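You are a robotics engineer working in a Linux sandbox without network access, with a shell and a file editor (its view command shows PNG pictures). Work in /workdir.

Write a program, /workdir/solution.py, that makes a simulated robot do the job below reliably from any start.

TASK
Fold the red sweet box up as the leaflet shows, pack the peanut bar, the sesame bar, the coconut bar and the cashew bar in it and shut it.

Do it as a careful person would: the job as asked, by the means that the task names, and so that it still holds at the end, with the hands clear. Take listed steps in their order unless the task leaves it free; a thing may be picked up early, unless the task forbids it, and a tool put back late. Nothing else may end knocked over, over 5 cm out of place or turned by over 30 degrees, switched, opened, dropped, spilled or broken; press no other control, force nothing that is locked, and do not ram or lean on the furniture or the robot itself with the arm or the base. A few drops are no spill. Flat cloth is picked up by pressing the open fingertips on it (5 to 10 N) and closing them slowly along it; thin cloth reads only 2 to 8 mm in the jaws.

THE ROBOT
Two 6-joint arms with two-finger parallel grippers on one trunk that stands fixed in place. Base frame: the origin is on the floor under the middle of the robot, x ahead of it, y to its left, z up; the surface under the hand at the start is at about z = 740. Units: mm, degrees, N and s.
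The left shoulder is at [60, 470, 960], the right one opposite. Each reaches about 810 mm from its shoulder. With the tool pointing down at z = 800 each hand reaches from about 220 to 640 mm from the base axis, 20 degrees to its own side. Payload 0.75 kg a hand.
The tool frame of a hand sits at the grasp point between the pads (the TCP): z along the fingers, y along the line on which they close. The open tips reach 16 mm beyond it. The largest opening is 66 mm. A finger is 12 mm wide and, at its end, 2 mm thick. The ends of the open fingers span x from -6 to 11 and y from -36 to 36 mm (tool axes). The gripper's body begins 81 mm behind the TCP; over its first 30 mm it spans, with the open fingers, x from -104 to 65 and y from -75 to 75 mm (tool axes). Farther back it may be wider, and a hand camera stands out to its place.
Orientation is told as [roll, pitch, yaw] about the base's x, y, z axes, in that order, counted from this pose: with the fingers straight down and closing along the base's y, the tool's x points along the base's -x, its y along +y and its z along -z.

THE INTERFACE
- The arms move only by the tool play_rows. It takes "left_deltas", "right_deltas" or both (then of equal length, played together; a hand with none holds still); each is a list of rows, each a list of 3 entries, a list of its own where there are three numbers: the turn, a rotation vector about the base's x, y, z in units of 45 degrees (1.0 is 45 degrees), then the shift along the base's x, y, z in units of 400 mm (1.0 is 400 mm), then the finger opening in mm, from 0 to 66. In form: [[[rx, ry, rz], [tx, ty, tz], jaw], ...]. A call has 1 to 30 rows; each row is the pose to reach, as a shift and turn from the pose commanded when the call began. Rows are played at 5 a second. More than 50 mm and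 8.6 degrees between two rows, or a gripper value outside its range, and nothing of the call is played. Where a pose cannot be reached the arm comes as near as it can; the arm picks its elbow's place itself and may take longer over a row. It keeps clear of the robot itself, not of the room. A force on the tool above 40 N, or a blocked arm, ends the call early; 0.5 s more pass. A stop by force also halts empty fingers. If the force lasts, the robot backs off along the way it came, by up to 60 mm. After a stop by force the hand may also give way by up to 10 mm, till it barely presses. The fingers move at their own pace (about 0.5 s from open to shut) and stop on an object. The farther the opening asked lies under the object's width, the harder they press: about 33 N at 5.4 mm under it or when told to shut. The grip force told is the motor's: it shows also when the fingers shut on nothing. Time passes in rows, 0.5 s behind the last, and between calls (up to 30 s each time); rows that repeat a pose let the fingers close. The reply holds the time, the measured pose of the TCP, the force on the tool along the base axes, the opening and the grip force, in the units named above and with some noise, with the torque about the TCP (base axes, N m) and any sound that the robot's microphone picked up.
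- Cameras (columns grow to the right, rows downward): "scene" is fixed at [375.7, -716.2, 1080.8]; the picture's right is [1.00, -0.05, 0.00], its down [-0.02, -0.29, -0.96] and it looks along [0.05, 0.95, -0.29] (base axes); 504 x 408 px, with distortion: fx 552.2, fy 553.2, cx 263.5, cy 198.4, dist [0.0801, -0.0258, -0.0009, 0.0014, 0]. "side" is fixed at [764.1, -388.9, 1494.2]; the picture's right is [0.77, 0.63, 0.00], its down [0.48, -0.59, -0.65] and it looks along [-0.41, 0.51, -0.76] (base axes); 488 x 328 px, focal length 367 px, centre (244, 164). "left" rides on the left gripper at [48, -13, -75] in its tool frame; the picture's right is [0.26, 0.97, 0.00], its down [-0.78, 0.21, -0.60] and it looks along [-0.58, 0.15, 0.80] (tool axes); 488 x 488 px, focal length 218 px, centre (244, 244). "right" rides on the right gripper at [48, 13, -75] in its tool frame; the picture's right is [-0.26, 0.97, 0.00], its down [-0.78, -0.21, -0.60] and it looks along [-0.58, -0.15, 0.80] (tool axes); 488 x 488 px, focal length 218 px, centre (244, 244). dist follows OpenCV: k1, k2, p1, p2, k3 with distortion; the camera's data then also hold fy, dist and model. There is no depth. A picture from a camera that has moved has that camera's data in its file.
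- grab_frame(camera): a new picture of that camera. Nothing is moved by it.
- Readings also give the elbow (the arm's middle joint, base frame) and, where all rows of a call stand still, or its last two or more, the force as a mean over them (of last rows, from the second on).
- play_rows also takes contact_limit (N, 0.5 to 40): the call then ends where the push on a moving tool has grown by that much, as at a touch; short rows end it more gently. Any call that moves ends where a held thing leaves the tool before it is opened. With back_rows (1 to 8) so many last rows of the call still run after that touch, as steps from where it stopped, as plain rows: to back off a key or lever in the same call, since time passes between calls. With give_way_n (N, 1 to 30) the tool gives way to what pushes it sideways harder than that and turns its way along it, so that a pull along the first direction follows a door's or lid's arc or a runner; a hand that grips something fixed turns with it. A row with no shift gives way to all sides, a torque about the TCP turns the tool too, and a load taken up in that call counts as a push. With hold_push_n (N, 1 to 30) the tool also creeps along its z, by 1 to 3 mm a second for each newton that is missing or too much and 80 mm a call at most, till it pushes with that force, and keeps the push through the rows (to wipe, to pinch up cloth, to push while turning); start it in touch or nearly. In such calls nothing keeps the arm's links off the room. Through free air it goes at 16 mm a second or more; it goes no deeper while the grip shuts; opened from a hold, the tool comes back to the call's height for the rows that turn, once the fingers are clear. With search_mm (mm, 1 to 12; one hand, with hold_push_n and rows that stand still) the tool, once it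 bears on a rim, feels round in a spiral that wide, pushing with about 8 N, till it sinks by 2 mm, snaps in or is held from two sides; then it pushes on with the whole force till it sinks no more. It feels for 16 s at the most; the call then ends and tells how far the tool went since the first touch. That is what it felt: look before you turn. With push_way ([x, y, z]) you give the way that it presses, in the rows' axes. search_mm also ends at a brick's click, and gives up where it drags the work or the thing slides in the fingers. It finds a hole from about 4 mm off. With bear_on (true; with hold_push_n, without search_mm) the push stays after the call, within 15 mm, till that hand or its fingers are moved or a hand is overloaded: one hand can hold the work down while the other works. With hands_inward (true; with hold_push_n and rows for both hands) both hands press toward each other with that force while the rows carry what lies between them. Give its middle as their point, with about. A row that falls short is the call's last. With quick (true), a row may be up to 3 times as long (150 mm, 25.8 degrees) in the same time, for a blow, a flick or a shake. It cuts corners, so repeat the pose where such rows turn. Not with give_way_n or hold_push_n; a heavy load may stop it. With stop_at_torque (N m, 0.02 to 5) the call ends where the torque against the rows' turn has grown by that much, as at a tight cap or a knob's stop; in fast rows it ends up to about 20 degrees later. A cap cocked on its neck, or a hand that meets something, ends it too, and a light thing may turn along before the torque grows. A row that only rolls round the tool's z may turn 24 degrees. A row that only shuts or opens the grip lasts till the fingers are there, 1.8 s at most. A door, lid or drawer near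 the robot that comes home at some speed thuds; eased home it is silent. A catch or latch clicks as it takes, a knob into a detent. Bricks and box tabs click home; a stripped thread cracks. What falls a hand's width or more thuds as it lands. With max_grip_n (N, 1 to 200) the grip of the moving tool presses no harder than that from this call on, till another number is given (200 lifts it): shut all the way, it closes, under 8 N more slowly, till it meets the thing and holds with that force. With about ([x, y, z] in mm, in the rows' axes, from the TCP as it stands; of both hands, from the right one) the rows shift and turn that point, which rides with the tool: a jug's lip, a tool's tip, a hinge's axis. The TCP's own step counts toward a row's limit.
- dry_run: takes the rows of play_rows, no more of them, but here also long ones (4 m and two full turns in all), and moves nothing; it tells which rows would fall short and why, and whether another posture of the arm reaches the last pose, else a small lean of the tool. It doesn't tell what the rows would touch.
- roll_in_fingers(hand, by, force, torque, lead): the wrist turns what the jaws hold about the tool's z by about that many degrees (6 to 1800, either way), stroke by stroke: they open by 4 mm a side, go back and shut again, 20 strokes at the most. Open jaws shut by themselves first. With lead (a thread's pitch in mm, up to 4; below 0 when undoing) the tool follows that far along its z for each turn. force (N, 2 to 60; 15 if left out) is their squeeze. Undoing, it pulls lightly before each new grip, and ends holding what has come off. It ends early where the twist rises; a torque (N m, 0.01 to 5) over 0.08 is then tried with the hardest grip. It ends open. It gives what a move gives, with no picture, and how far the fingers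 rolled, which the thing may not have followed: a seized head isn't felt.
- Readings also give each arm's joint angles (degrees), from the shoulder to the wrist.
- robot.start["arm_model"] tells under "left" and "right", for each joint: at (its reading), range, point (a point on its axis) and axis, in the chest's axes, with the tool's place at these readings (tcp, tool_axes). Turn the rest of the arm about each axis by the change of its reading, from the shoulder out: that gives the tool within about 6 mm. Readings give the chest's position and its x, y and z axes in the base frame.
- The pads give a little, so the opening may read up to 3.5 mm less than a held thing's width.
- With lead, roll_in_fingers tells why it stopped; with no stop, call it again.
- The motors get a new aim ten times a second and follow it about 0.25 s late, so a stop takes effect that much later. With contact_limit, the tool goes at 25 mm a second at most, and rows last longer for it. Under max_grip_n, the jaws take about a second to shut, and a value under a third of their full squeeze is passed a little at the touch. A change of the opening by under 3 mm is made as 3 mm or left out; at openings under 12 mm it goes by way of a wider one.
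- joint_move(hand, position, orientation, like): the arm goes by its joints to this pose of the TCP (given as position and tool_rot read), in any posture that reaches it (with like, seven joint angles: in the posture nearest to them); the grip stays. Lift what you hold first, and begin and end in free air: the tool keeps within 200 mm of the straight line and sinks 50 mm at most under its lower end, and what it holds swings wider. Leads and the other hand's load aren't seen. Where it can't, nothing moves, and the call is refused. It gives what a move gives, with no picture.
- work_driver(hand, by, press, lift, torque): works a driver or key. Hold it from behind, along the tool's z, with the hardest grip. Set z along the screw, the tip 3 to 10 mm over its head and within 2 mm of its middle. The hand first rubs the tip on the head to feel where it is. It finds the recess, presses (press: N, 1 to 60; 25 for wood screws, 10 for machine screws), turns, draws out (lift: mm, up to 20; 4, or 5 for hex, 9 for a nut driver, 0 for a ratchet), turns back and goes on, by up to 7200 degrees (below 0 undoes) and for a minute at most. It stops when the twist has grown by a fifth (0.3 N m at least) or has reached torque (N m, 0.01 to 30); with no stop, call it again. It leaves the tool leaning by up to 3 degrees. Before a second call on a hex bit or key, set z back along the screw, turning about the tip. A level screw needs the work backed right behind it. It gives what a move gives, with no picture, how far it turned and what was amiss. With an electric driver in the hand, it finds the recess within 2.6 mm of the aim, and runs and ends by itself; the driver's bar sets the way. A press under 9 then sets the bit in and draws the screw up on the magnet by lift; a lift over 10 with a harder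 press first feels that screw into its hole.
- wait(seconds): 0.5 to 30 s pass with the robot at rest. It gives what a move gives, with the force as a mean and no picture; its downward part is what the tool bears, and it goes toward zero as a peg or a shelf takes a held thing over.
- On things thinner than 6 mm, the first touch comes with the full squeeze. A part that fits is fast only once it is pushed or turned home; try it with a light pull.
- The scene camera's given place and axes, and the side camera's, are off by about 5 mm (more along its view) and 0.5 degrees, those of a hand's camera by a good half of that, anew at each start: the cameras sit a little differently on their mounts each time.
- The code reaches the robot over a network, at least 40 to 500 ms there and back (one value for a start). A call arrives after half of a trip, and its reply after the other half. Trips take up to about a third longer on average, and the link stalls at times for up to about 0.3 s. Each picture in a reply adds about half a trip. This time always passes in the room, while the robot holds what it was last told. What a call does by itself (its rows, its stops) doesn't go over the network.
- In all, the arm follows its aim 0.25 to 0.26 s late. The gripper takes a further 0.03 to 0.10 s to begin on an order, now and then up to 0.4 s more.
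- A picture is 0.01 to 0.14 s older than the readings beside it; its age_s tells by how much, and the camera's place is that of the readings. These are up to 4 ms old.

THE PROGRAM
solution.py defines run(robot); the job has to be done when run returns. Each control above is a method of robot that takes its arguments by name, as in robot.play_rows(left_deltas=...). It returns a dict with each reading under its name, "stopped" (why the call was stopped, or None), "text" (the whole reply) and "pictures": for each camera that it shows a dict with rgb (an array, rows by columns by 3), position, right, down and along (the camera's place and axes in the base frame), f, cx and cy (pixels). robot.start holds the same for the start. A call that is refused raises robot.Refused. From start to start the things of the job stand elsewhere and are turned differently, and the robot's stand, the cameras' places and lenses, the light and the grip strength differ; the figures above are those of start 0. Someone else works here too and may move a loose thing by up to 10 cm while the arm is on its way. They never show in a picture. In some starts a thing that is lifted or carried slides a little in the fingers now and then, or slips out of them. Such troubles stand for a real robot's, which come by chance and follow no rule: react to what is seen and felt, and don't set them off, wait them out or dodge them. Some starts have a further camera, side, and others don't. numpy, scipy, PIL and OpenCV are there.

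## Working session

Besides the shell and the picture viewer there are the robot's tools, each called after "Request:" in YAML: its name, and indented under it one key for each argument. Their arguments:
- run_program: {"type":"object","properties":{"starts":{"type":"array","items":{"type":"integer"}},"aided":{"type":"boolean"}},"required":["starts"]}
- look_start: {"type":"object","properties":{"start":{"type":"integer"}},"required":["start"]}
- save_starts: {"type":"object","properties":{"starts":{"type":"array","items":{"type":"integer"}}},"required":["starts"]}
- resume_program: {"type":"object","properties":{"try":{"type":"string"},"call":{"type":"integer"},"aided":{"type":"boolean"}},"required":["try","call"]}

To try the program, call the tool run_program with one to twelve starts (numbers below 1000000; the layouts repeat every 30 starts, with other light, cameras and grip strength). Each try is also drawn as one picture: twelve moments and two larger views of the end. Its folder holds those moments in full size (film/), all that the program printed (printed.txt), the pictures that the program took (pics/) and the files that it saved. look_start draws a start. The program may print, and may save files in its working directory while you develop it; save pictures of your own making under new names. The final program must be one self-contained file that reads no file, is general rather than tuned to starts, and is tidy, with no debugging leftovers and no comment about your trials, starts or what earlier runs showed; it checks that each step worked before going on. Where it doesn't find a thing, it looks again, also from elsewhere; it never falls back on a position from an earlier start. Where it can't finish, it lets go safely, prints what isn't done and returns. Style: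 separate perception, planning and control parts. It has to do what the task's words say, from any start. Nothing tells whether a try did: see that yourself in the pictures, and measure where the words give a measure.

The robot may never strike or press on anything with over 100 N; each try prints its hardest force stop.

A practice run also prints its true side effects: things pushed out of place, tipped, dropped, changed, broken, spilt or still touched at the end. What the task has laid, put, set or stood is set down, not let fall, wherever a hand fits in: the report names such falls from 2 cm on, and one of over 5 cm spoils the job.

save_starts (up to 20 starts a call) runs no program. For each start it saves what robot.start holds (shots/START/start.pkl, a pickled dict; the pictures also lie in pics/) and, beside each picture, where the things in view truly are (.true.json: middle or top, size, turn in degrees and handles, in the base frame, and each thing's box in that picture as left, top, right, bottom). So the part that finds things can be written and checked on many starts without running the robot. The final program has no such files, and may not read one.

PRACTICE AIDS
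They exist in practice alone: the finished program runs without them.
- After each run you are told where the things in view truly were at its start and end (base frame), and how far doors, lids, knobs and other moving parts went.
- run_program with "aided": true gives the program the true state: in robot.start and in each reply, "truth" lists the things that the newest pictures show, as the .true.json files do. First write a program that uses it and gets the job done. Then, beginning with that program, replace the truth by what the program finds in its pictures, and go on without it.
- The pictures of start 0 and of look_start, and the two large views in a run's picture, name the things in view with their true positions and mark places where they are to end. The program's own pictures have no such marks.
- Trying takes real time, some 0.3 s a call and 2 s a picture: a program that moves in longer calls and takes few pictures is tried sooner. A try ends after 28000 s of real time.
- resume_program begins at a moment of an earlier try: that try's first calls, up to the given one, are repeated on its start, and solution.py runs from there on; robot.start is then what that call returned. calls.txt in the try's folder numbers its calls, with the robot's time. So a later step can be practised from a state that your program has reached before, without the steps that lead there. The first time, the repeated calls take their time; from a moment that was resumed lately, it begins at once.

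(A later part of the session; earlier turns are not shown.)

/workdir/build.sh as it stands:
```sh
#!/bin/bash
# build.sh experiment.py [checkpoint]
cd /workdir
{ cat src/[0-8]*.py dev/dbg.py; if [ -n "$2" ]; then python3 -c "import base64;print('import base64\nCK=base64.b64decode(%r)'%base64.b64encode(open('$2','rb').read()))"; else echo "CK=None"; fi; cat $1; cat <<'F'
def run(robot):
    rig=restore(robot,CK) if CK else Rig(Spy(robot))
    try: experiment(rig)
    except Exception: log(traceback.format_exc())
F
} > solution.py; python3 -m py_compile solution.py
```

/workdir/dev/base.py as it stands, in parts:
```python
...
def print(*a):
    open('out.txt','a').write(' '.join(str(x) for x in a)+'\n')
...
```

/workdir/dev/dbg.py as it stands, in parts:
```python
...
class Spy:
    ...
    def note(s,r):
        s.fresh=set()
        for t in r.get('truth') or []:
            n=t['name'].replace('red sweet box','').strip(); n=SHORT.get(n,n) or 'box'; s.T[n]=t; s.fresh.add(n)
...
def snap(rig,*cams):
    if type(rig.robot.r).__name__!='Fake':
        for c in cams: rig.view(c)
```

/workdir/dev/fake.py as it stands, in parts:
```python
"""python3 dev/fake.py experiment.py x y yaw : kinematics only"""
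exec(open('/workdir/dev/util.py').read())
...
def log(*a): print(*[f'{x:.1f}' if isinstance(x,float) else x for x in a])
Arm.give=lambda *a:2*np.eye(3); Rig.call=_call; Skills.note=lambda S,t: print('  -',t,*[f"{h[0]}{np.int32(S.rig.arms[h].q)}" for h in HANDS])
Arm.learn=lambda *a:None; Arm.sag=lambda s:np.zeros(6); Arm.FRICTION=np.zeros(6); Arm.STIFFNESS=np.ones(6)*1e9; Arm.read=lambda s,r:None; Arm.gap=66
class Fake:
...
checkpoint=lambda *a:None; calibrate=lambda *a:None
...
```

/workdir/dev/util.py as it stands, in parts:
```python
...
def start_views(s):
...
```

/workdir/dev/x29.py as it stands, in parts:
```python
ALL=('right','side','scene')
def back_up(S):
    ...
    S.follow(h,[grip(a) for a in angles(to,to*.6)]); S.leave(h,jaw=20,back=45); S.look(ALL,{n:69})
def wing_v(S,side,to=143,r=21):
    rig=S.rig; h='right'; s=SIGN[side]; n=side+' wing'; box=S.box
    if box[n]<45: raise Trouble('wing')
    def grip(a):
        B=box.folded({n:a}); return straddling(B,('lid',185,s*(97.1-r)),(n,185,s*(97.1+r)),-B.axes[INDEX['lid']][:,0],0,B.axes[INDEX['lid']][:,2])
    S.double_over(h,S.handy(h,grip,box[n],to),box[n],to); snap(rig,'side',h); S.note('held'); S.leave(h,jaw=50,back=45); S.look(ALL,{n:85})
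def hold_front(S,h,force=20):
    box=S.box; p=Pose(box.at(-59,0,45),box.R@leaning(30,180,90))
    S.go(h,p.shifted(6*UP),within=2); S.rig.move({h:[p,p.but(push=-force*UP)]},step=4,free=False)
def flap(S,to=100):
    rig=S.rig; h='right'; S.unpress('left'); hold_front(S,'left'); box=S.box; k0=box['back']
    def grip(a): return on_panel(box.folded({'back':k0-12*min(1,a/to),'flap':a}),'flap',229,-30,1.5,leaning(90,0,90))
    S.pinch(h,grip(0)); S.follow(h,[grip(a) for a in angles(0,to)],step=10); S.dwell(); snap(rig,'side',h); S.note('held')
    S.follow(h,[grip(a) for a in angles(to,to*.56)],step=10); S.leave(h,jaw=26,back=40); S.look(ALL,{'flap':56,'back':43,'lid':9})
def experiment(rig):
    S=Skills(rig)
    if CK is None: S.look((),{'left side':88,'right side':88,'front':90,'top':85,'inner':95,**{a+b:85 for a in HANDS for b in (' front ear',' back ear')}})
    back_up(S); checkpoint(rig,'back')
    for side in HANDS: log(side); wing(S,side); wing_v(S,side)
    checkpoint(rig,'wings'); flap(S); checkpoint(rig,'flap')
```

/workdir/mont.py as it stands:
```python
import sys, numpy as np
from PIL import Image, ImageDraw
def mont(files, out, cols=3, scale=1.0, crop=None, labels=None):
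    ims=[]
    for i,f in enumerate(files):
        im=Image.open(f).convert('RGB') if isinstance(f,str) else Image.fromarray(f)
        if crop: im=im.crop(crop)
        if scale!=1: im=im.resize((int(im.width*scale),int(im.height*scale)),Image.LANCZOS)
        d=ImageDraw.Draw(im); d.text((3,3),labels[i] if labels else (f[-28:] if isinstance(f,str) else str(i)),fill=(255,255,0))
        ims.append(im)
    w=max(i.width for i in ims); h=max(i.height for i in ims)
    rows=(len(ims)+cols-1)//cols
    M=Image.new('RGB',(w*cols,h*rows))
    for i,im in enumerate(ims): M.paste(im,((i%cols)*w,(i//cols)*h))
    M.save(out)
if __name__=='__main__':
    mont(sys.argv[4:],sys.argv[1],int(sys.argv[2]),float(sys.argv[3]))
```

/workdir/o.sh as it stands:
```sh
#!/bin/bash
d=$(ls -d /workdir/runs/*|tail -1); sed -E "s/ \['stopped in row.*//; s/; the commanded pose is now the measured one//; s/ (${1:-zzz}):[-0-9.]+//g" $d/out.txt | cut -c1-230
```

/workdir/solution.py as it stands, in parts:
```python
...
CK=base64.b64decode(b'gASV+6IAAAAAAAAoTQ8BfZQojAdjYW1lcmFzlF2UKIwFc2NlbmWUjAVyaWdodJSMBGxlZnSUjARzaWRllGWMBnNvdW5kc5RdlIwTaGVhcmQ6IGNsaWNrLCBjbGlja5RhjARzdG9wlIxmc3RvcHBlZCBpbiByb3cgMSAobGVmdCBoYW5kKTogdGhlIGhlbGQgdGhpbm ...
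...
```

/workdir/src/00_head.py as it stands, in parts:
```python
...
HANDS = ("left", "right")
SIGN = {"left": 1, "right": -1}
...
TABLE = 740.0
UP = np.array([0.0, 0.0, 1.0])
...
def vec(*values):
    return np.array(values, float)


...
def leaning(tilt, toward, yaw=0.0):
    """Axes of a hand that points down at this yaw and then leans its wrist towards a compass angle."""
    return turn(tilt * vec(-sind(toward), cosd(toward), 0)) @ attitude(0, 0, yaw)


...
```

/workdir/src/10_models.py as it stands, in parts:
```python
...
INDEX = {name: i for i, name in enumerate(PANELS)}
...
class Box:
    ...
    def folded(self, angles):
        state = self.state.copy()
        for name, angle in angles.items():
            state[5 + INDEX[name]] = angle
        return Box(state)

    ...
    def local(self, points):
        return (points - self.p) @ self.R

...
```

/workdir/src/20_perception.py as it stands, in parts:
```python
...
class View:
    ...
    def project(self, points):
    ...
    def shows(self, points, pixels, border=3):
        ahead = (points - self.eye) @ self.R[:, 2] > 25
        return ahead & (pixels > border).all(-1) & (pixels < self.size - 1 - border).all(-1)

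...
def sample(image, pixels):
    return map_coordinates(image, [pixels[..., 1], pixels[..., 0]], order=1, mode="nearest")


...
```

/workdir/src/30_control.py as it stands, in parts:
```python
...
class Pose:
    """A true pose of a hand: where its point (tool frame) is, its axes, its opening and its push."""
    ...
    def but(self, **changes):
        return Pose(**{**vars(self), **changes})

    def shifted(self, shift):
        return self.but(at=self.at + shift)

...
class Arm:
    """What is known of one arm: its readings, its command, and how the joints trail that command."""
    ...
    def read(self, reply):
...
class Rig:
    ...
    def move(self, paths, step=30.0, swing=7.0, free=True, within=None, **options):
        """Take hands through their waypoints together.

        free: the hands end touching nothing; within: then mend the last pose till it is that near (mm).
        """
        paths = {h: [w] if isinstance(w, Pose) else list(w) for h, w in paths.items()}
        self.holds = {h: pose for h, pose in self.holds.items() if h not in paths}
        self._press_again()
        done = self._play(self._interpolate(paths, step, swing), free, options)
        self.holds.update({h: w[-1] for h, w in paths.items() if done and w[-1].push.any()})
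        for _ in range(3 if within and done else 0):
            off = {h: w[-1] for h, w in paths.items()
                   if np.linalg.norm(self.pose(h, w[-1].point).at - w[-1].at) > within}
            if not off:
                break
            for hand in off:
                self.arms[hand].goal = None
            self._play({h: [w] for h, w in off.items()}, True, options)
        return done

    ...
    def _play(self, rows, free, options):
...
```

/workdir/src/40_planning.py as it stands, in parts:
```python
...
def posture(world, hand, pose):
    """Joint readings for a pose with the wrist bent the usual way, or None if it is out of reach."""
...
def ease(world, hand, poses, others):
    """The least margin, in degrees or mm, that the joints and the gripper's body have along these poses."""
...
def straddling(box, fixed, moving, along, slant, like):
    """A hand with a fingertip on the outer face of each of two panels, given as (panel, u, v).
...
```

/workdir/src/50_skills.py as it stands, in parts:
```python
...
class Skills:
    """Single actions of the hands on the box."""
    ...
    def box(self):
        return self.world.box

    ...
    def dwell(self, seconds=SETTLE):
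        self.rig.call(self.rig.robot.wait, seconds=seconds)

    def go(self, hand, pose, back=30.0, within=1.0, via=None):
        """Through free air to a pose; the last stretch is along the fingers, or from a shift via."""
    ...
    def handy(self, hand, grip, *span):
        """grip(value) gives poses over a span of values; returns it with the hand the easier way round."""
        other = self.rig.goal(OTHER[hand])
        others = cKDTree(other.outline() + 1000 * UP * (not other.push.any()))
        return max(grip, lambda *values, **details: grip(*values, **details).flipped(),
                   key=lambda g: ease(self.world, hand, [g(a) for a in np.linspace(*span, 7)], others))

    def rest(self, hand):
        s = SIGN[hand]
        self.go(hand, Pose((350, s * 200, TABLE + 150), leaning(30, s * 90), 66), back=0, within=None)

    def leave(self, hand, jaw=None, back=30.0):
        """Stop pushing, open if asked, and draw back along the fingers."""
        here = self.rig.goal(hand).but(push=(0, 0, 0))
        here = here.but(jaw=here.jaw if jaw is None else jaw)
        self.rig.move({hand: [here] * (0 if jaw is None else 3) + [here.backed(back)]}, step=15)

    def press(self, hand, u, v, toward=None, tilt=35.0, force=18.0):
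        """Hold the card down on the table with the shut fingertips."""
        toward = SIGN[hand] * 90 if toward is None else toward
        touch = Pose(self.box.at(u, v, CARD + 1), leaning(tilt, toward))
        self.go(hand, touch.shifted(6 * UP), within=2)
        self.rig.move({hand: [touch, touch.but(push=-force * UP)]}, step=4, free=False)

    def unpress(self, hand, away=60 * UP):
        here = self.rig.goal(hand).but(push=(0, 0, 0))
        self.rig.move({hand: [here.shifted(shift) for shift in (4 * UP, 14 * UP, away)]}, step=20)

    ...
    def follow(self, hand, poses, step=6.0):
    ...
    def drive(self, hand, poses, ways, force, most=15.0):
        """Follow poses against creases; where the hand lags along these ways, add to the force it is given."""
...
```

```bash
cd /workdir && ./o.sh 'lfe|rfe|front|top|inner|ls|rs|lbe' | grep -v 'held thing'
```

```text
279 look ('right', 'scene') 382 [398.8   0.9 -82.7] rbe:79.7 box[402   2 742] y-83
  !call 283 stopped stopped in row 3 (right hand): the force on the tool passed its limit at 40 N (the readings are from after the stop)
  !call 286 stopped stopped in row 3 (right hand): the force on the tool passed its limit at 40 N (the readings are from after the stop)
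Traceback (most recent call last):
  File "solution.py", line 1213, in run
    try: experiment(rig)
         ~~~~~~~~~~^^^^^
  File "solution.py", line 1208, in experiment
    back_up(S); checkpoint(rig,'back')
    ~~~~~~~^^^
  File "solution.py", line 1178, in back_up
    S.go(h,a.shifted(26*U),back=20); S.follow(h,[a,a.shifted(10*UP)],step=8)
                                     ~~~~~~~~^^^^^^^^^^^^^^^^^^^^^^^^^^^^^^^
  File "solution.py", line 971, in follow
    raise Trouble(f"the {hand} hand was stopped: {self.rig.stop}")
<run_path>.Trouble: the right hand was stopped: stopped in row 3 (right hand): the force on the tool passed its limit at 40 N (the readings are from after the stop)
```

```bash
cd /workdir && rm -f tmp/*.png; cat > dev/ortho2.py <<'E'
exec(open('/workdir/dev/util.py').read())
ims=[];labs=[]
for s in map(int,sys.argv[1:]):
    d,ch,vs,T=start_views(s); c=4.
    y,x=np.meshgrid(np.arange(560,-520,-c),np.arange(760,140,-c)); P=np.stack([x,y,np.full_like(x,TABLE)],-1)
    im=np.zeros(x.shape+(3,),np.uint8)
    for name in ('scene','side','left','right'):
        for v in vs:
            if v.name!=name: continue
            px=v.project(P); ok=v.shows(P,px)&(sample(v.light,px)>v.dark*1.2)
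            if name in HANDS: ok&=im.sum(-1)==0
            im[ok]=cv2.remap(v.rgb,px[...,0].astype(np.float32),px[...,1].astype(np.float32),cv2.INTER_LINEAR)[ok]
    for g in (-300,0,300): im[:,int((560-g)/c)]=(255,255,0)
    for g in (200,600): im[int((760-g)/c)]=(255,255,0)
    ims.append(im); labs.append(str(s))
mont(ims,'/workdir/tmp/o.png',5,labels=labs)
E
python3 dev/ortho2.py $(seq 0 29); python3 - <<'E'
exec(open('/workdir/dev/util.py').read())
for s in range(30):
    d,ch,vs,T=start_views(s)
    print(s,'side' in d['pictures'],[(n.split()[0][:4],*np.int32(t['centre'][:2]).tolist()) for n,t in T.items() if n.endswith('bar') or n=='red sweet box' or 'sweet box' not in n])
E
```

```text
0 True [('red', 389, 110), ('pean', 467, 295), ('sesa', 582, 400), ('coco', 348, -155), ('cash', 483, -179)]
1 True [('red', 365, 93), ('pean', 340, 356), ('sesa', 462, 325), ('coco', 343, -159), ('cash', 431, -179)]
2 True [('red', 380, -21), ('pean', 338, 253), ('sesa', 489, 209), ('coco', 281, -263), ('cash', 376, -287)]
3 True [('red', 359, 85), ('pean', 429, 305), ('sesa', 528, 328), ('coco', 351, -112), ('cash', 455, -186)]
4 True [('red', 355, 31), ('pean', 275, 224), ('sesa', 330, 362), ('coco', 242, -190), ('cash', 519, -247)]
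5 True [('red', 342, 26), ('pean', 287, 240), ('sesa', 533, 224), ('coco', 378, -285), ('cash', 479, -199)]
6 True [('red', 346, 89), ('pean', 360, 399), ('sesa', 237, 364), ('coco', 307, -167), ('cash', 420, -109)]
7 True [('red', 363, 121), ('pean', 457, 369), ('sesa', 279, 307), ('coco', 277, -192), ('cash', 454, -88), ('whit', 320, 512)]
8 True [('red', 413, 86), ('pean', 277, 374), ('sesa', 458, 350), ('coco', 417, -222), ('cash', 270, -119), ('yell', 493, 513)]
9 True [('red', 366, 148), ('pean', 487, 382), ('sesa', 329, 418), ('coco', 301, -80), ('cash', 527, -116), ('whit', 270, 562), ('yell', 443, 563)]
10 True [('red', 439, -52), ('pean', 255, 286), ('sesa', 358, 290), ('coco', 302, -238), ('cash', 592, -231)]
11 True [('red', 350, 56), ('pean', 228, 425), ('sesa', 326, 358), ('coco', 252, -176), ('cash', 499, -181)]
12 True [('red', 353, 50), ('pean', 467, 269), ('sesa', 563, 250), ('coco', 259, -171), ('cash', 601, -224)]
13 True [('red', 322, 28), ('pean', 273, 272), ('sesa', 438, 254), ('coco', 405, -243), ('cash', 490, -216)]
14 True [('red', 292, -32), ('pean', 351, 216), ('sesa', 505, 207), ('coco', 395, -333), ('cash', 296, -227)]
15 True [('red', 316, 74), ('pean', 336, 349), ('sesa', 290, 230), ('coco', 233, -205), ('cash', 518, -223)]
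16 True [('red', 354, 118), ('pean', 350, 354), ('sesa', 484, 291), ('coco', 344, -213), ('cash', 346, -130), ('whit', 320, 512)]
17 True [('red', 400, -85), ('pean', 541, 119), ('sesa', 338, 170), ('coco', 338, -301), ('cash', 452, -342)]
18 True [('red', 378, 71), ('pean', 356, 250), ('sesa', 327, 336), ('coco', 567, -181), ('cash', 423, -250)]
19 True [('red', 346, 94), ('pean', 307, 366), ('sesa', 524, 387), ('coco', 266, -166), ('cash', 385, -153)]
20 True [('red', 349, -66), ('pean', 324, 150), ('sesa', 482, 143), ('coco', 248, -299), ('cash', 486, -267)]
21 True [('red', 370, 122), ('pean', 362, 367), ('sesa', 544, 317), ('coco', 533, -137), ('cash', 328, -146), ('yell', 494, 570), ('whit', 320, 512)]
22 True [('red', 367, -60), ('pean', 573, 139), ('sesa', 425, 207), ('coco', 319, -379), ('cash', 394, -279)]
23 True [('red', 305, 6), ('pean', 573, 299), ('sesa', 274, 286), ('coco', 321, -261), ('cash', 513, -170)]
24 True [('red', 308, 132), ('pean', 291, 320), ('sesa', 498, 399), ('coco', 528, -86), ('cash', 359, -91)]
25 True [('red', 351, 44), ('pean', 271, 308), ('sesa', 324, 227), ('coco', 281, -261), ('cash', 391, -201)]
26 True [('red', 320, 53), ('pean', 361, 262), ('sesa', 473, 351), ('coco', 241, -235), ('cash', 370, -224), ('yell', 443, 463)]
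27 True [('red', 351, -10), ('pean', 474, 266), ('sesa', 295, 314), ('coco', 263, -213), ('cash', 411, -240)]
28 True [('red', 345, 121), ('pean', 269, 333), ('sesa', 532, 318), ('coco', 284, -104), ('cash', 482, -112)]
29 True [('red', 348, 6), ('pean', 595, 330), ('sesa', 360, 319), ('coco', 364, -196), ('cash', 492, -260)]
```

View /workdir/tmp/o.png

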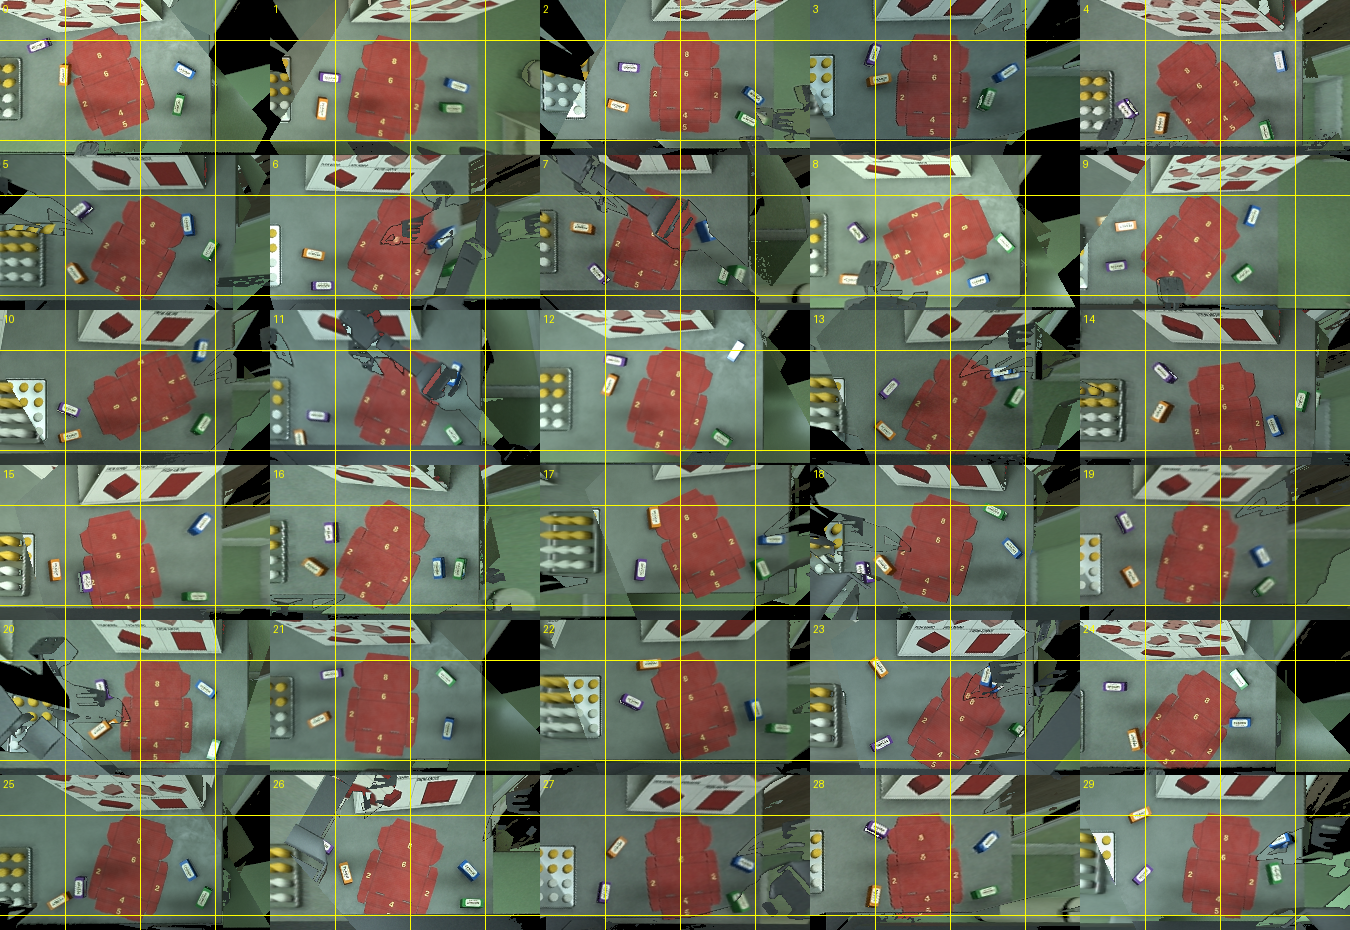

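```bash
cd /workdir && python3 - <<'E'
s=open('src/30_control.py').read()
s=s.replace('''            self._play({h: [w] for h, w in off.items()}, True, options)
        return done''','''            if not self._play({h: [w] for h, w in off.items()}, True, options):
                return False
        return done''')
open('src/30_control.py','w').write(s)
s=open('dev/x29.py').read()
s=s.replace("def experiment(rig):",'''def bar_at(rig,name):
    if type(rig.robot.r).__name__=='Fake': return {'cashew':(376,-287,52),'coconut':(281,-263,62),'peanut':(338,253,-105),'sesame':(494,212,89)}[name]
    snap(rig,'scene'); t=rig.robot.T[name+' bar']; return t['centre'][0]-2.5,t['centre'][1],t['yaw']
def move_bar(S,h,name,to,floor=TABLE,opening=52):
    rig=S.rig; x,y,yaw=bar_at(rig,name); far=cKDTree([[0,0,9999]])
    def at(x,y,yaw,z=TABLE): return Pose((x,y,z+4),leaning(0,0,yaw),opening)
    a,b=max(((at(x,y,yaw+i),at(to[0],to[1],to[2]+j,floor)) for i in (0,180) for j in (0,180)),key=lambda ab:min(ease(S.world,h,[p],far) for p in ab)-0.05*abs(posture(S.world,h,ab[0]) is not None and posture(S.world,h,ab[1]) is not None and (posture(S.world,h,ab[0])-posture(S.world,h,ab[1]))[5]))
    S.go(h,a,back=50); rig.move({h:[a.but(jaw=0)]*7},free=False,max_grip_n=5); S.note('gripped'); log('grip',rig.arms[h].grip)
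    S.follow(h,[a.but(jaw=0).shifted(70*UP)],step=25)
    S.go(h,b.but(jaw=0).shifted(3*UP),back=65); S.follow(h,[b.but(jaw=0,push=-3*UP)],step=3); S.note('down')
    rig.move({h:[b.but(jaw=42)]*3+[b.but(jaw=42).shifted(70*UP)]},step=20,max_grip_n=200); log(name,bar_at(rig,name))
def experiment(rig):''')
s=s.replace("    back_up(S); checkpoint(rig,'back')","    move_bar(S,'right','cashew',(555,-290,40)); move_bar(S,'right','coconut',(240,-300,90)); S.rest('right'); checkpoint(rig,'parked')\n    back_up(S); checkpoint(rig,'back')")
open('dev/x29.py','w').write(s)
s=open('dev/fake.py').read()
s=s.replace("Arm.gap=66","Arm.gap=66; Arm.grip=0")
open('dev/fake.py','w').write(s)
E
timeout 500 python3 dev/fake.py dev/x29.py 388 45 -81 2>&1 | head -12;  ./build.sh dev/x29.py runs/042_start2/locked.ck
```

```text
  - gripped l[61 20 60  0 99 60] r[ 30  26 116   0  36 -21]
grip 0
  - down l[61 20 60  0 99 60] r[ 20  50  69   0  60 -19]
cashew (376, -287, 52)
  - gripped l[61 20 60  0 99 60] r[ 43  20 130   0  29 -18]
grip 0
   ? call 10  right {'stand': -3}
   ? call 11  right {'stand': -6}
  - down l[61 20 60  0 99 60] r[ 43  14 142   0  23 -46]
   ? call 12  right {'stand': -6}
coconut (281, -263, 62)
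  - pinched l[45 53 68 25 39 27] r[ 14  26 117  72  57 -46]
```

```bash
cd /workdir && sed -i 's/(240,-300,90)/(255,-310,60)/' dev/x29.py && ./build.sh dev/x29.py runs/042_start2/locked.ck
```

```text
(no output)
```

Request:
resume_program:
  try: "042_start2"
  call: 271
  aided: true

```text
start 2: the program ran to its end; ended at 877 s after 137 calls; force stops 0; side effects: sweet box roll is still touched; picture: runs/044_start2/film.png
truly, at the start (base frame, mm): red sweet box middle [380.0, -21.0, 741.0], turned -91.0 degrees; peanut bar middle [338.0, 253.0, 748.0], turned -105.0 degrees; red sweet box inside top [381.0, -21.0, 743.0], turned -91.0 degrees; sesame bar middle [489.0, 209.0, 748.0], turned 85.0 degrees; coconut bar middle [281.0, -263.0, 748.0], turned 62.0 degrees; cashew bar middle [376.0, -287.0, 748.0], turned 52.0 degrees; red sweet box right side middle [377.0, -144.0, 741.0], turned to 0.0 degrees (shut 90.0, open 0.0); red sweet box right back ear middle [459.0, -145.0, 741.0], turned to 0.0 degrees (shut 90.0, open 0.0); red sweet box right front ear middle [292.0, -141.0, 741.0], turned to -0.0 degrees (shut 90.0, open 0.0); red sweet box back wall middle [463.0, -24.0, 741.0], turned to -0.0 degrees (shut 90.0, open 0.0); red sweet box right lid wing middle [541.0, -138.0, 741.0], turned to 0.0 degrees (shut 90.0, open 0.0); red sweet box front wall middle [296.0, -19.0, 741.0], turned to -0.0 degrees (shut 90.0, open 0.0); red sweet box wall top middle [273.0, -19.0, 741.0], turned to -0.0 degrees (shut 90.0, open 0.0); red sweet box inner wall middle [249.0, -18.0, 741.0], turned to 0.0 degrees (shut 90.0, open 0.0); red sweet box lid middle [541.0, -26.0, 741.0], turned to -0.0 degrees (shut 90.0, open 0.0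); red sweet box left front ear middle [298.0, 103.0, 741.0], turned to -0.0 degrees (shut 90.0, open 0.0)
truly, at the end (base frame, mm): red sweet box middle [403.0, 3.0, 742.0], turned -172.0 degrees; peanut bar middle [338.0, 253.0, 748.0], turned -105.0 degrees; red sweet box inside top [404.0, 1.0, 743.0], turned -172.0 degrees; sesame bar middle [494.0, 212.0, 748.0], turned 89.0 degrees; coconut bar middle [258.0, -311.0, 748.0], turned 60.0 degrees; cashew bar middle [556.0, -292.0, 748.0], turned 40.0 degrees; red sweet box wall top middle [395.0, 62.0, 783.0], turned to 87.1 degrees (shut 90.0, open 0.0); red sweet box inner wall middle [395.0, 58.0, 763.0], turned to 91.9 degrees (shut 90.0, open 0.0); red sweet box front wall middle [394.0, 65.0, 762.0], turned to 89.3 degrees (shut 90.0, open 0.0); red sweet box lid flap middle [430.0, -176.0, 856.0], turned to 56.6 degrees (shut 90.0, open 0.0); red sweet box left side middle [504.0, 18.0, 762.0], turned to 88.8 degrees (shut 90.0, open 0.0); red sweet box lid middle [424.0, -135.0, 803.0], turned to 5.2 degrees (shut 90.0, open 0.0); red sweet box right side middle [303.0, -12.0, 762.0], turned to 88.8 degrees (shut 90.0, open 0.0); red sweet box right lid wing middle [324.0, -142.0, 816.0], turned to 78.5 degrees (shut 90.0, open 0.0); red sweet box left back ear middle [490.0, -47.0, 762.0], turned to 83.3 degrees (shut 90.0, open 0.0); red sweet box back wall middle [415.0, -76.0, 754.0], turned to 35.4 degrees (shut 90.0, open 0.0)
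truly, parts that move: red sweet box right side turns from 90 (shut) to 0 (open) degrees: 0 at the start, 0 to 89 on the way, 88.8 at the end; red sweet box right back ear turns from 90 (shut) to 0 (open) degrees: 0 at the start, 0 to 86 on the way, 84.6 at the end; red sweet box right front ear turns from 90 (shut) to 0 (open) degrees: -0 at the start, -0 to 89.6 on the way, 89.5 at the end; red sweet box back wall turns from 90 (shut) to 0 (open) degrees: -0 at the start, -0.2 to 90.6 on the way, 35.4 at the end; red sweet box right lid wing turns from 90 (shut) to 0 (open) degrees: 0 at the start, 0 to 132.6 on the way, 78.5 at the end; red sweet box front wall turns from 90 (shut) to 0 (open) degrees: -0 at the start, -0 to 89.9 on the way, 89.3 at the end; red sweet box wall top turns from 90 (shut) to 0 (open) degrees: -0 at the start, -0 to 87.1 on the way, 87.1 at the end; red sweet box inner wall turns from 90 (shut) to 0 (open) degrees: 0 at the start, 0 to 95.3 on the way, 91.9 at the end
```

```bash
cd /workdir && ./o.sh 'lfe|rfe|front|top|inner|ls|rs|lbe' | grep -v 'held thing'
```

```text
276 gripped  l[-64.5  44.3  68.9] e[-0.7 -0.7 -2.7] f[ 0  0 -1] g30 r[325.6 -64.7   3.3] e[-0.7 -0.1 -0.7] f[ 1 -2  3] g34 box[391  46 741] y-81
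grip 4.8
282 down  l[-64.2  44.7  69.3] e[-0.4 -0.4 -2.2] f[ 0  0 -1] g30 r[356.9 113.4   2.7] e[-0.1 -0.9 -1.3] f[-1  7  5] g34 rbe:79.7 box[391  46 741] y-81
cashew (553.5, -292.0, 40.0)
290 gripped  l[-64.1  44.7  69.7] e[-0.3 -0.3 -1.8] f[0 0 0] g30 r[ 286.7 -154.7    5.7] e[-1.3  0.1  1.7] f[-1  2  0] g34 box[391  46 741] y-81
grip 5.5
   ? call 292  right {'stand': -3}
   ? call 293  right {'stand': -3}
   ? call 294  right {'stand': -3}
   ? call 295  right {'stand': -3}
   ? call 296  right {'stand': -6}
296 down  l[-64.1  44.7  69.9] e[-0.3 -0.3 -1.6] f[0 0 0] g30 r[ 332.1 -184.7    3.4] e[ 1.2  0.6 -0.6] f[ 0  0 10] g34 rbe:79.7 box[391  46 741] y-81
   ? call 297  right {'stand': -6}
coconut (255.5, -311.0, 60.0)
CHECKPOINT parked 299
307 look ('right', 'scene') 383 [400.7   1.6 -82.7] rbe:79.7 box[404   2 742] y-83
321 pinched  r[204.3 -36.5  90.8] e[ 0.9 -1.5 -1.7] f[0 1 4] g2 back:22.3 lid:12.6 flap:1.6 box[404   2 741] y-83
323 38,16  r[174.9 -35.4 126.1] e[ 4.2 -0.4 -2.9] f[ -1   0 -11] g2 back:35.0 lid:17.4 flap:-2.9 box[405   2 741] y-83
325 54,19  r[133.5 -34.6 154.5] e[ 7.3  0.4 -1. ] f[  4 -12  -5] g2 back:55.3 lid:13.8 flap:-5.8 rbe:86.0 box[405   1 741] y-83
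327 72,20  r[ 81.5 -34.  169.1] e[7.4 1.  1.6] f[  9 -13  -6] g2 back:75.3 lid:12.2 flap:-8.3 box[405   1 741] y-83
329 86,19  r[ 41.1 -34.  168.9] e[5.  1.  3.1] f[ 14 -15  -6] g2 back:90.0 lid:11.1 flap:-10.6 box[405   1 741] y-82
335 look ('right', 'side', 'scene') 542 [404.2   0.9 -82.6] back:47.1 lid:6.1 flap:1.4 rbe:84.9 box[406   1 741] y-82
CHECKPOINT back 335
left
340 pinched  r[141.2 119.1  99.2] e[ 0.  -0.9 -2.3] f[-1 11  1] g2 back:46.3 lid:6.4 flap:1.4 rbe:84.8 box[406   1 741] y-82
344 held  r[121.7  87.  114.4] e[-3.2  0.6  1. ] f[-5 12 -6] g2 back:50.7 lid:3.0 flap:-6.3 lw:114.7 rbe:85.4 box[406   0 741] y-82
349 look ('right', 'side', 'scene') 459 [403.6   2.3 -82. ] back:46.8 lid:3.1 flap:-1.4 lw:67.0 rbe:84.9 box[406   0 741] y-82
   ? call 350  right {'lid': 0, 'flap': 0}
353 at 97  r[129.8  98.5 104.5] e[ 2.3  2.5 -2.4] f[-3 18 -6] g30 back:46.8 lid:5.7 flap:-0.8 lw:81.1 rbe:84.9 box[406   0 741] y-82
354 at 127  r[133.   91.3 103.6] e[ 3.   5.7 -1.2] f[-4 21 -7] g21 back:46.3 lid:4.7 flap:-0.8 lw:109.6 rbe:84.8 box[406   0 741] y-82
355 at 143  r[136.2  87.3 103.2] e[3.2 6.  0.9] f[-3 20 -7] g16 back:44.9 lid:4.6 flap:-0.7 lw:120.2 rbe:84.6 box[406   0 741] y-82
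356 held  r[136.4  86.3 104.1] e[3.5 5.  1.8] f[-3 14  0] g17 back:45.1 lid:4.6 flap:-0.7 lw:119.1 rbe:84.7 box[406   0 741] y-82
358 held  r[136.4  86.3 104.1] e[3.5 5.  1.8] f[-3 14  0] g17 back:45.1 lid:4.6 flap:-0.7 lw:119.1 box[406   0 741] y-82
362 look ('right', 'side', 'scene') 444 [403.4   0.9 -82.3] back:45.8 lid:3.7 flap:-0.7 lw:70.0 box[406   0 741] y-82
right
367 pinched  r[ 147.5 -118.8   97.6] e[1.  1.2 0.4] f[-5 11 -3] g2 back:46.2 lid:4.5 flap:-0.6 box[406   0 741] y-82
371 held  r[136.5 -87.7 107.3] e[ 5.4 -1.3 -2.9] f[ 1 -4  1] g2 back:43.4 lid:6.1 flap:-9.0 rbe:84.4 rw:117.1 box[406  -1 741] y-82
376 look ('right', 'side', 'scene') 407 [404.8  -0.3 -81.5] back:46.5 lid:2.8 flap:-1.5 rbe:84.9 rw:68.6 box[407  -1 741] y-82
382 at 99  r[ 125.8 -101.6  105.1] e[-1.9 -6.2 -1.6] f[ 3 -9  5] g30 back:48.6 lid:6.6 flap:-0.9 rbe:85.2 rw:89.9 box[407  -1 741] y-82
383 at 129  r[127.1 -92.6 101.6] e[-3.5 -7.5 -2.7] f[  3 -11   3] g21 back:45.7 lid:6.4 flap:-0.9 rbe:84.8 rw:120.7 box[407  -1 741] y-82
384 at 143  r[129.2 -88.7  99.5] e[-4.  -7.4 -2.7] f[ 1 -9  2] g15 back:44.7 lid:6.2 flap:1.5 rbe:84.6 rw:132.1 box[407  -1 741] y-82
385 held  r[129.6 -87.4  99.5] e[-3.6 -6.2 -2.6] f[ 0 -7  3] g15 back:44.7 lid:6.2 flap:1.5 rbe:84.6 rw:132.6 box[407  -1 741] y-82
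387 held  r[129.6 -87.4  99.5] e[-3.6 -6.2 -2.6] f[ 0 -7  3] g15 back:44.7 lid:6.2 flap:1.5 rbe:84.6 rw:132.6 box[407  -1 741] y-82
391 look ('right', 'side', 'scene') 475 [404.7  -0.3 -81.6] back:44.3 lid:4.3 flap:1.4 rbe:84.6 rw:78.5 box[407  -1 741] y-82
CHECKPOINT wings 391
403 held  r[175.7 -30.3 103.5] e[-5.4 -0.3  2.8] f[-1 -1  1] g2 back:31.8 lid:5.6 flap:97.5 lw:69.9 rw:78.5 box[403   3 742] y-82
408 look ('right', 'side', 'scene') 390 [400.8   5.2 -81.4] back:35.4 lid:5.2 flap:56.6 rw:78.5 box[403   3 742] y-82
CHECKPOINT flap 408
```

```bash
cd /workdir && python3 - <<'E'
s=open('dev/x29.py').read()
i=s.index('def wing_v'); j=s.index('def hold_front')
s=s[:i]+'''def wing_v(S,side,to=154,r=25):
    rig=S.rig; h='right'; s=SIGN[side]; n=side+' wing'; box=S.box
    def grip(a):
        B=box.folded({n:a}); return straddling(B,('lid',183,s*(97.1-r)),(n,183,s*(97.1+r)),-B.axes[INDEX['lid']][:,0],0,B.axes[INDEX['lid']][:,2])
    grip=S.handy(h,grip,box[n],to); V=box.R[:,1]; F=-s*3*V
    S.go(h,grip(box[n]-20),back=35)
    for a in (100,125,142,to):
        F=S.drive(h,[grip(a)],V,F,most=12); snap(rig,'side'); S.note(f'{a} F{F@V:.1f}')
    S.dwell(); rig.move({h:[grip(120),grip(85)]},step=8,free=False); S.leave(h,jaw=56,back=45); S.look(ALL,{n:90})
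'''+s[j:]
s=s.replace("k0-12*min","k0-7*min")
i=s.index('def bar_at'); j=s.index('def move_bar')
s=s[:j]+'''def move_bar(S,h,name,to,floor=TABLE,opening=52,grab=9):
    rig=S.rig; x,y,yaw=bar_at(rig,name); far=cKDTree([[0,0,9999]])
    def at(x,y,yaw,lean,z=TABLE): return Pose((x,y,z+grab),leaning(lean,yaw,yaw),opening)
    def worth(ab):
        e=min(ease(S.world,h,[p],far) for p in ab)
        return -999 if e<0 else min(e,25)-0.03*abs(posture(S.world,h,ab[0])-posture(S.world,h,ab[1]))[5]-20*(1+ab[0].R[2,2])
    a,b=max(((at(x,y,yaw+i,t),at(to[0],to[1],to[2]+j,t,floor)) for i in (0,180) for j in (0,180) for t in (0,12,-12,22,-22)),key=worth)
    S.go(h,a,back=50); rig.move({h:[a.but(jaw=0)]*7},free=False,max_grip_n=5)
    S.follow(h,[a.but(jaw=0).shifted(62*UP)],step=25); b=b.but(jaw=0)
    S.go(h,b.shifted(3*UP),via=56*UP); S.follow(h,[b.but(push=-3*UP)],step=3); S.note('down')
    rig.move({h:[b.but(jaw=40)]*3+[b.but(jaw=40).shifted(70*UP)]},step=20,max_grip_n=200); log(name,S.box.local(vec(*bar_at(rig,name)[:2],TABLE)))
def pack(S):
    S.unpress('left'); S.look(ALL)
    for h,name,v in (('left','sesame',62),('left','peanut',21.5),('right','coconut',-62),('right','cashew',-20.5)):
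        p=S.box.at(1.6,v); move_bar(S,h,name,(p[0],p[1],S.box.yaw),TABLE+3)
def crease_lid(S,to=66):
    rig=S.rig; h='right'; S.rest(h); hold_front(S,'left'); S.look(ALL); box=S.box; k0,l0=box['back'],box['lid']
    def tip(k,l,s=85): return Pose(box.folded({'back':k,'lid':l}).at(103.4+s,-20,-1.5,'lid'),box.R@leaning(np.interp(k+l,(40,90,160),(76,50,20)),0,0))
    a=tip(k0,l0); S.go(h,a.shifted(-8*box.axes[INDEX['lid']][:,2]),back=40)
    for k,l in ((60,14),(80,25),(88,40),(88,55),(88,to)):
        S.follow(h,[tip(k,l)],step=12); snap(rig,'side'); S.note(f'{k},{l}')
    S.dwell(); rig.move({h:[tip(75,52),tip(55,38),tip(45,30)]},step=15,free=False); S.leave(h,back=40); S.look(ALL,{'back':50,'lid':36})
def experiment(rig):
    S=Skills(rig)
    if CK is None: S.look((),{'left side':88,'right side':88,'front':90,'top':85,'inner':95,'back':45,'lid':5,'left wing':70,'right wing':78,**{a+b:85 for a in HANDS for b in (' front ear',' back ear')}}); S.press('left',10,45,S.box.yaw+180,tilt=27)
    for side in HANDS: log(side); wing_v(S,side)
    checkpoint(rig,'wings'); flap(S); checkpoint(rig,'flap'); pack(S); checkpoint(rig,'packed'); crease_lid(S); checkpoint(rig,'lid')
'''
s=s.replace("{'cashew':(376,-287,52),'coconut':(281,-263,62)","{'cashew':(554,-292,40),'coconut':(255,-311,60)")
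open('dev/x30.py','w').write(s)
E
timeout 500 python3 dev/fake.py dev/x30.py 404 0 -82 2>&1 | tail -42;  ./build.sh dev/x30.py runs/044_start2/wings.ck
```

```text
left
  - 100 F-3.0 l[44 53 67 25 39 27] r[23 43 73 45 59 32]
  - 125 F-3.0 l[44 53 67 25 39 27] r[23 43 74 45 59 19]
  - 142 F-3.0 l[44 53 67 25 39 27] r[23 42 75 46 59 11]
  - 154 F-3.0 l[44 53 67 25 39 27] r[23 42 75 46 58  4]
right
   ? call 11  right {'lid': 0, 'flap': 0}
  - 100 F3.0 l[44 53 67 25 39 27] r[ 32  18 120  62  41 -64]
  - 125 F3.0 l[44 53 67 25 39 27] r[ 31  18 119  61  41 -51]
  - 142 F3.0 l[44 53 67 25 39 27] r[ 31  19 119  61  42 -43]
  - 154 F3.0 l[44 53 67 25 39 27] r[ 31  19 119  61  42 -37]
  - held l[43 34 96 39 29 19] r[ 55  55  53 -35 111  47]
  - down l[ 43  54  61  18  47 131] r[46 28 77 -9 81 40]
sesame [-197.4  118.6    0. ]
  - down l[ 47  49  71  18  41 133] r[46 28 77 -9 81 40]
peanut [-259.7  -30.1    0. ]
  - down l[ 28   6 119  37  45   3] r[ 52  42  86  26  37 115]
coconut [ 287.2 -190.8    0. ]
  - down l[ 28   6 119  37  45   3] r[ 51  50  67  10  53 127]
cashew [310.  107.9   0. ]
  - 60,14 l[43 34 96 39 29 19] r[ 25  30 107  78  55  51]
  - 80,25 l[43 34 96 39 29 19] r[37 29 96 56 45 81]
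  - 88,40 l[43 34 96 39 29 19] r[ 44  33  85  38  46 102]
  - 88,55 l[43 34 96 39 29 19] r[ 47  38  78  28  48 113]
   ? call 63  right {'hand': -7}
  - 88,66 l[43 34 96 39 29 19] r[ 49  41  72  21  51 120]
calls 66 rows 628 cpu 6
```

```bash
cd /workdir && sed -i 's/def hold_front(S,h,force=20):/def hold_front(S,h,force=20,v=25):/; s/Pose(box.at(-59,0,45),box.R@leaning(30,180,90))/Pose(box.at(-59,v,45),box.R@leaning(38,180,90))/' dev/x30.py && timeout 500 python3 dev/fake.py dev/x30.py 404 0 -82 2>&1 | grep -v '^  -';  ./build.sh dev/x30.py runs/044_start2/wings.ck
```

```text
left
right
   ? call 11  right {'lid': 0, 'flap': 0}
sesame [-197.4  118.6    0. ]
peanut [-259.7  -30.1    0. ]
coconut [ 287.2 -190.8    0. ]
cashew [310.  107.9   0. ]
calls 66 rows 629 cpu 6
```

Request:
resume_program:
  try: "044_start2"
  call: 391
  aided: true

```text
start 2: the program ran to its end; ended at 995 s after 84 calls; force stops 1, the hardest at 42 N; side effects: bar peanut is still touched; picture: runs/045_start2/film.png
truly, at the start (base frame, mm): red sweet box middle [380.0, -21.0, 741.0], turned -91.0 degrees; peanut bar middle [338.0, 253.0, 748.0], turned -105.0 degrees; red sweet box inside top [381.0, -21.0, 743.0], turned -91.0 degrees; sesame bar middle [489.0, 209.0, 748.0], turned 85.0 degrees; coconut bar middle [281.0, -263.0, 748.0], turned 62.0 degrees; cashew bar middle [376.0, -287.0, 748.0], turned 52.0 degrees; red sweet box right side middle [377.0, -144.0, 741.0], turned to 0.0 degrees (shut 90.0, open 0.0); red sweet box right back ear middle [459.0, -145.0, 741.0], turned to 0.0 degrees (shut 90.0, open 0.0); red sweet box right front ear middle [292.0, -141.0, 741.0], turned to -0.0 degrees (shut 90.0, open 0.0); red sweet box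 back wall middle [463.0, -24.0, 741.0], turned to -0.0 degrees (shut 90.0, open 0.0); red sweet box right lid wing middle [541.0, -138.0, 741.0], turned to 0.0 degrees (shut 90.0, open 0.0); red sweet box front wall middle [296.0, -19.0, 741.0], turned to -0.0 degrees (shut 90.0, open 0.0); red sweet box wall top middle [273.0, -19.0, 741.0], turned to -0.0 degrees (shut 90.0, open 0.0); red sweet box inner wall middle [249.0, -18.0, 741.0], turned to 0.0 degrees (shut 90.0, open 0.0); red sweet box lid middle [541.0, -26.0, 741.0], turned to -0.0 degrees (shut 90.0, open 0.0); red sweet box left front ear middle [298.0, 103.0, 741.0], turned to -0.0 degrees (shut 90.0, open 0.0)
truly, at the end (base frame, mm): red sweet box middle [405.0, 4.0, 741.0], turned -174.0 degrees; peanut bar middle [337.0, 254.0, 748.0], turned -103.0 degrees; red sweet box inside top [405.0, 3.0, 743.0], turned -174.0 degrees; sesame bar middle [467.0, 11.0, 751.0], turned 98.0 degrees; coconut bar middle [258.0, -311.0, 748.0], turned 60.0 degrees; cashew bar middle [556.0, -292.0, 748.0], turned 40.0 degrees; red sweet box lid flap middle [424.0, -168.0, 864.0], turned to 56.9 degrees (shut 90.0, open 0.0); red sweet box lid middle [420.0, -130.0, 808.0], turned to 4.6 degrees (shut 90.0, open 0.0); red sweet box right lid wing middle [322.0, -132.0, 821.0], turned to 86.9 degrees (shut 90.0, open 0.0); red sweet box left lid wing middle [517.0, -110.0, 821.0], turned to 82.8 degrees (shut 90.0, open 0.0); white dumpling middle [378.0, 414.0, 759.0], turned 52.0 degrees; white dumpling middle [320.0, 412.0, 759.0], turned -51.0 degrees; yellow dumpling middle [436.0, 412.0, 759.0], turned 123.0 degrees; red sweet box back wall middle [414.0, -74.0, 755.0], turned to 39.8 degrees (shut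 90.0, open 0.0); red sweet box front wall middle [398.0, 67.0, 762.0], turned to 89.3 degrees (shut 90.0, open 0.0); red sweet box wall top middle [398.0, 64.0, 783.0], turned to 86.8 degrees (shut 90.0, open 0.0)
truly, parts that move: red sweet box right side turns from 90 (shut) to 0 (open) degrees: 0 at the start, 0 to 89 on the way, 88.9 at the end; red sweet box right back ear turns from 90 (shut) to 0 (open) degrees: 0 at the start, 0 to 86 on the way, 84.2 at the end; red sweet box right front ear turns from 90 (shut) to 0 (open) degrees: -0 at the start, -0 to 89.6 on the way, 89.5 at the end; red sweet box back wall turns from 90 (shut) to 0 (open) degrees: -0 at the start, -0.2 to 90.6 on the way, 39.8 at the end; red sweet box right lid wing turns from 90 (shut) to 0 (open) degrees: 0 at the start, 0 to 151.7 on the way, 86.9 at the end; red sweet box front wall turns from 90 (shut) to 0 (open) degrees: -0 at the start, -0 to 90.7 on the way, 89.3 at the end; red sweet box wall top turns from 90 (shut) to 0 (open) degrees: -0 at the start, -0 to 86.8 on the way, 86.8 at the end; red sweet box inner wall turns from 90 (shut) to 0 (open) degrees: 0 at the start, 0 to 95.3 on the way, 92.2 at the end
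```

```bash
cd /workdir && ./o.sh 'lfe|rfe|front|top|inner|ls|rs|lbe|rbe' | grep -v 'held thing'
```

```text
left
   ? call 392  right {'flap': 0}
397 100 F-2.2  r[123.8  92.6 103.6] e[-0.6 -1.6 -3.3] f[-3 19 -6] g35 back:47.8 lid:5.2 flap:1.4 lw:99.3 box[407  -1 741] y-82
399 125 F-2.5  r[127.4  84.6 104.6] e[ 0.3  0.7 -0. ] f[-3 18 -5] g26 back:45.6 lid:4.9 flap:1.4 lw:119.3 box[407  -1 741] y-82
401 142 F-3.4  r[131.   80.1 102. ] e[0.3 1.8 0.5] f[-2 19 -4] g18 back:44.3 lid:4.9 flap:1.4 lw:131.6 box[407  -1 741] y-82
405 154 F-3.0  r[133.4  74.5  97.7] e[-0.5 -0.8 -1.1] f[ 1 -9  2] g14 back:43.2 lid:4.9 flap:1.4 lw:143.6 box[404   1 741] y-82
411 look ('right', 'side', 'scene') 357 [400.2   2.7 -82.1] back:44.8 lid:5.5 flap:1.4 lw:82.8 box[404   2 741] y-82
right
   ? call 412  right {'lid': 0, 'flap': 0}
417 100 F3.0  r[123.8 -94.1 107.6] e[ 1.   0.1 -0.1] f[  2 -10   2] g34 back:48.2 lid:6.2 flap:1.4 rw:104.4 box[404   2 741] y-82
419 125 F3.5  r[126.2 -85.2 105.4] e[ 0.7 -1.2  0. ] f[  2 -10   3] g26 back:45.4 lid:5.9 flap:1.4 rw:122.5 box[404   2 741] y-82
423 142 F2.7  r[130.5 -76.5 103. ] e[1.3 1.8 0.6] f[-2  6 -4] g19 back:44.6 lid:5.8 flap:1.5 rw:138.2 box[404   2 741] y-82
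430 154 F-1.2  r[134.5 -73.2  99.4] e[ 2.   2.  -0.3] f[-2  9 -7] g14 back:44.6 lid:5.6 flap:1.5 rw:150.3 box[405   2 741] y-82
436 look ('right', 'side', 'scene') 414 [402.2   1.1 -81.7] back:47.3 lid:5.9 flap:1.5 rw:87.0 box[405   1 741] y-82
CHECKPOINT wings 436
448 held  r[163.6 -29.6 118.2] e[-2.7  0.4  2.3] f[ 5 -5  1] g2 back:38.7 lid:6.5 flap:98.0 lw:82.8 rw:87.0 box[402   2 742] y-82
453 look ('right', 'side', 'scene') 359 [399.9   4.7 -82.2] back:41.0 lid:5.9 flap:57.0 rw:86.9 box[402   2 741] y-82
CHECKPOINT flap 453
457 look ('right', 'side', 'scene') 362 [400.    2.8 -82.2] lid:4.6 flap:56.9 lw:82.8 rw:86.9 box[402   2 741] y-82
468 down  l[ 1.3 62.4 11.5] e[-0.3  0.4 -0.5] f[-3 -2  7] g34 r[164.2 -25.1 166.7] e[6.1 1.8 2.1] f[ 0  1 -1] g26 back:39.8 lid:4.6 flap:56.9 lw:82.8 rw:86.9 box[403   3 741] y-83
sesame [ 0.6 65.  -0. ]
  !call 475 stopped stopped in row 3 (left hand): the force on the tool passed its limit at 42 N (the readings are from after the stop)
Traceback (most recent call last):
  File "solution.py", line 1241, in run
    try: experiment(rig)
         ~~~~~~~~~~^^^^^
  File "solution.py", line 1238, in experiment
    checkpoint(rig,'wings'); flap(S); checkpoint(rig,'flap'); pack(S); checkpoint(rig,'packed'); crease_lid(S); checkpoint(rig,'lid')
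                                                              ~~~~^^^
  File "solution.py", line 1226, in pack
    p=S.box.at(1.6,v); move_bar(S,h,name,(p[0],p[1],S.box.yaw),TABLE+3)
                       ~~~~~~~~^^^^^^^^^^^^^^^^^^^^^^^^^^^^^^^^^^^^^^^^
  File "solution.py", line 1219, in move_bar
    S.go(h,a,back=50); rig.move({h:[a.but(jaw=0)]*7},free=False,max_grip_n=5)
    ~~~~^^^^^^^^^^^^^
  File "solution.py", line 931, in go
    raise Trouble(f"the {hand} hand was stopped on its way")
<run_path>.Trouble: the left hand was stopped on its way
```

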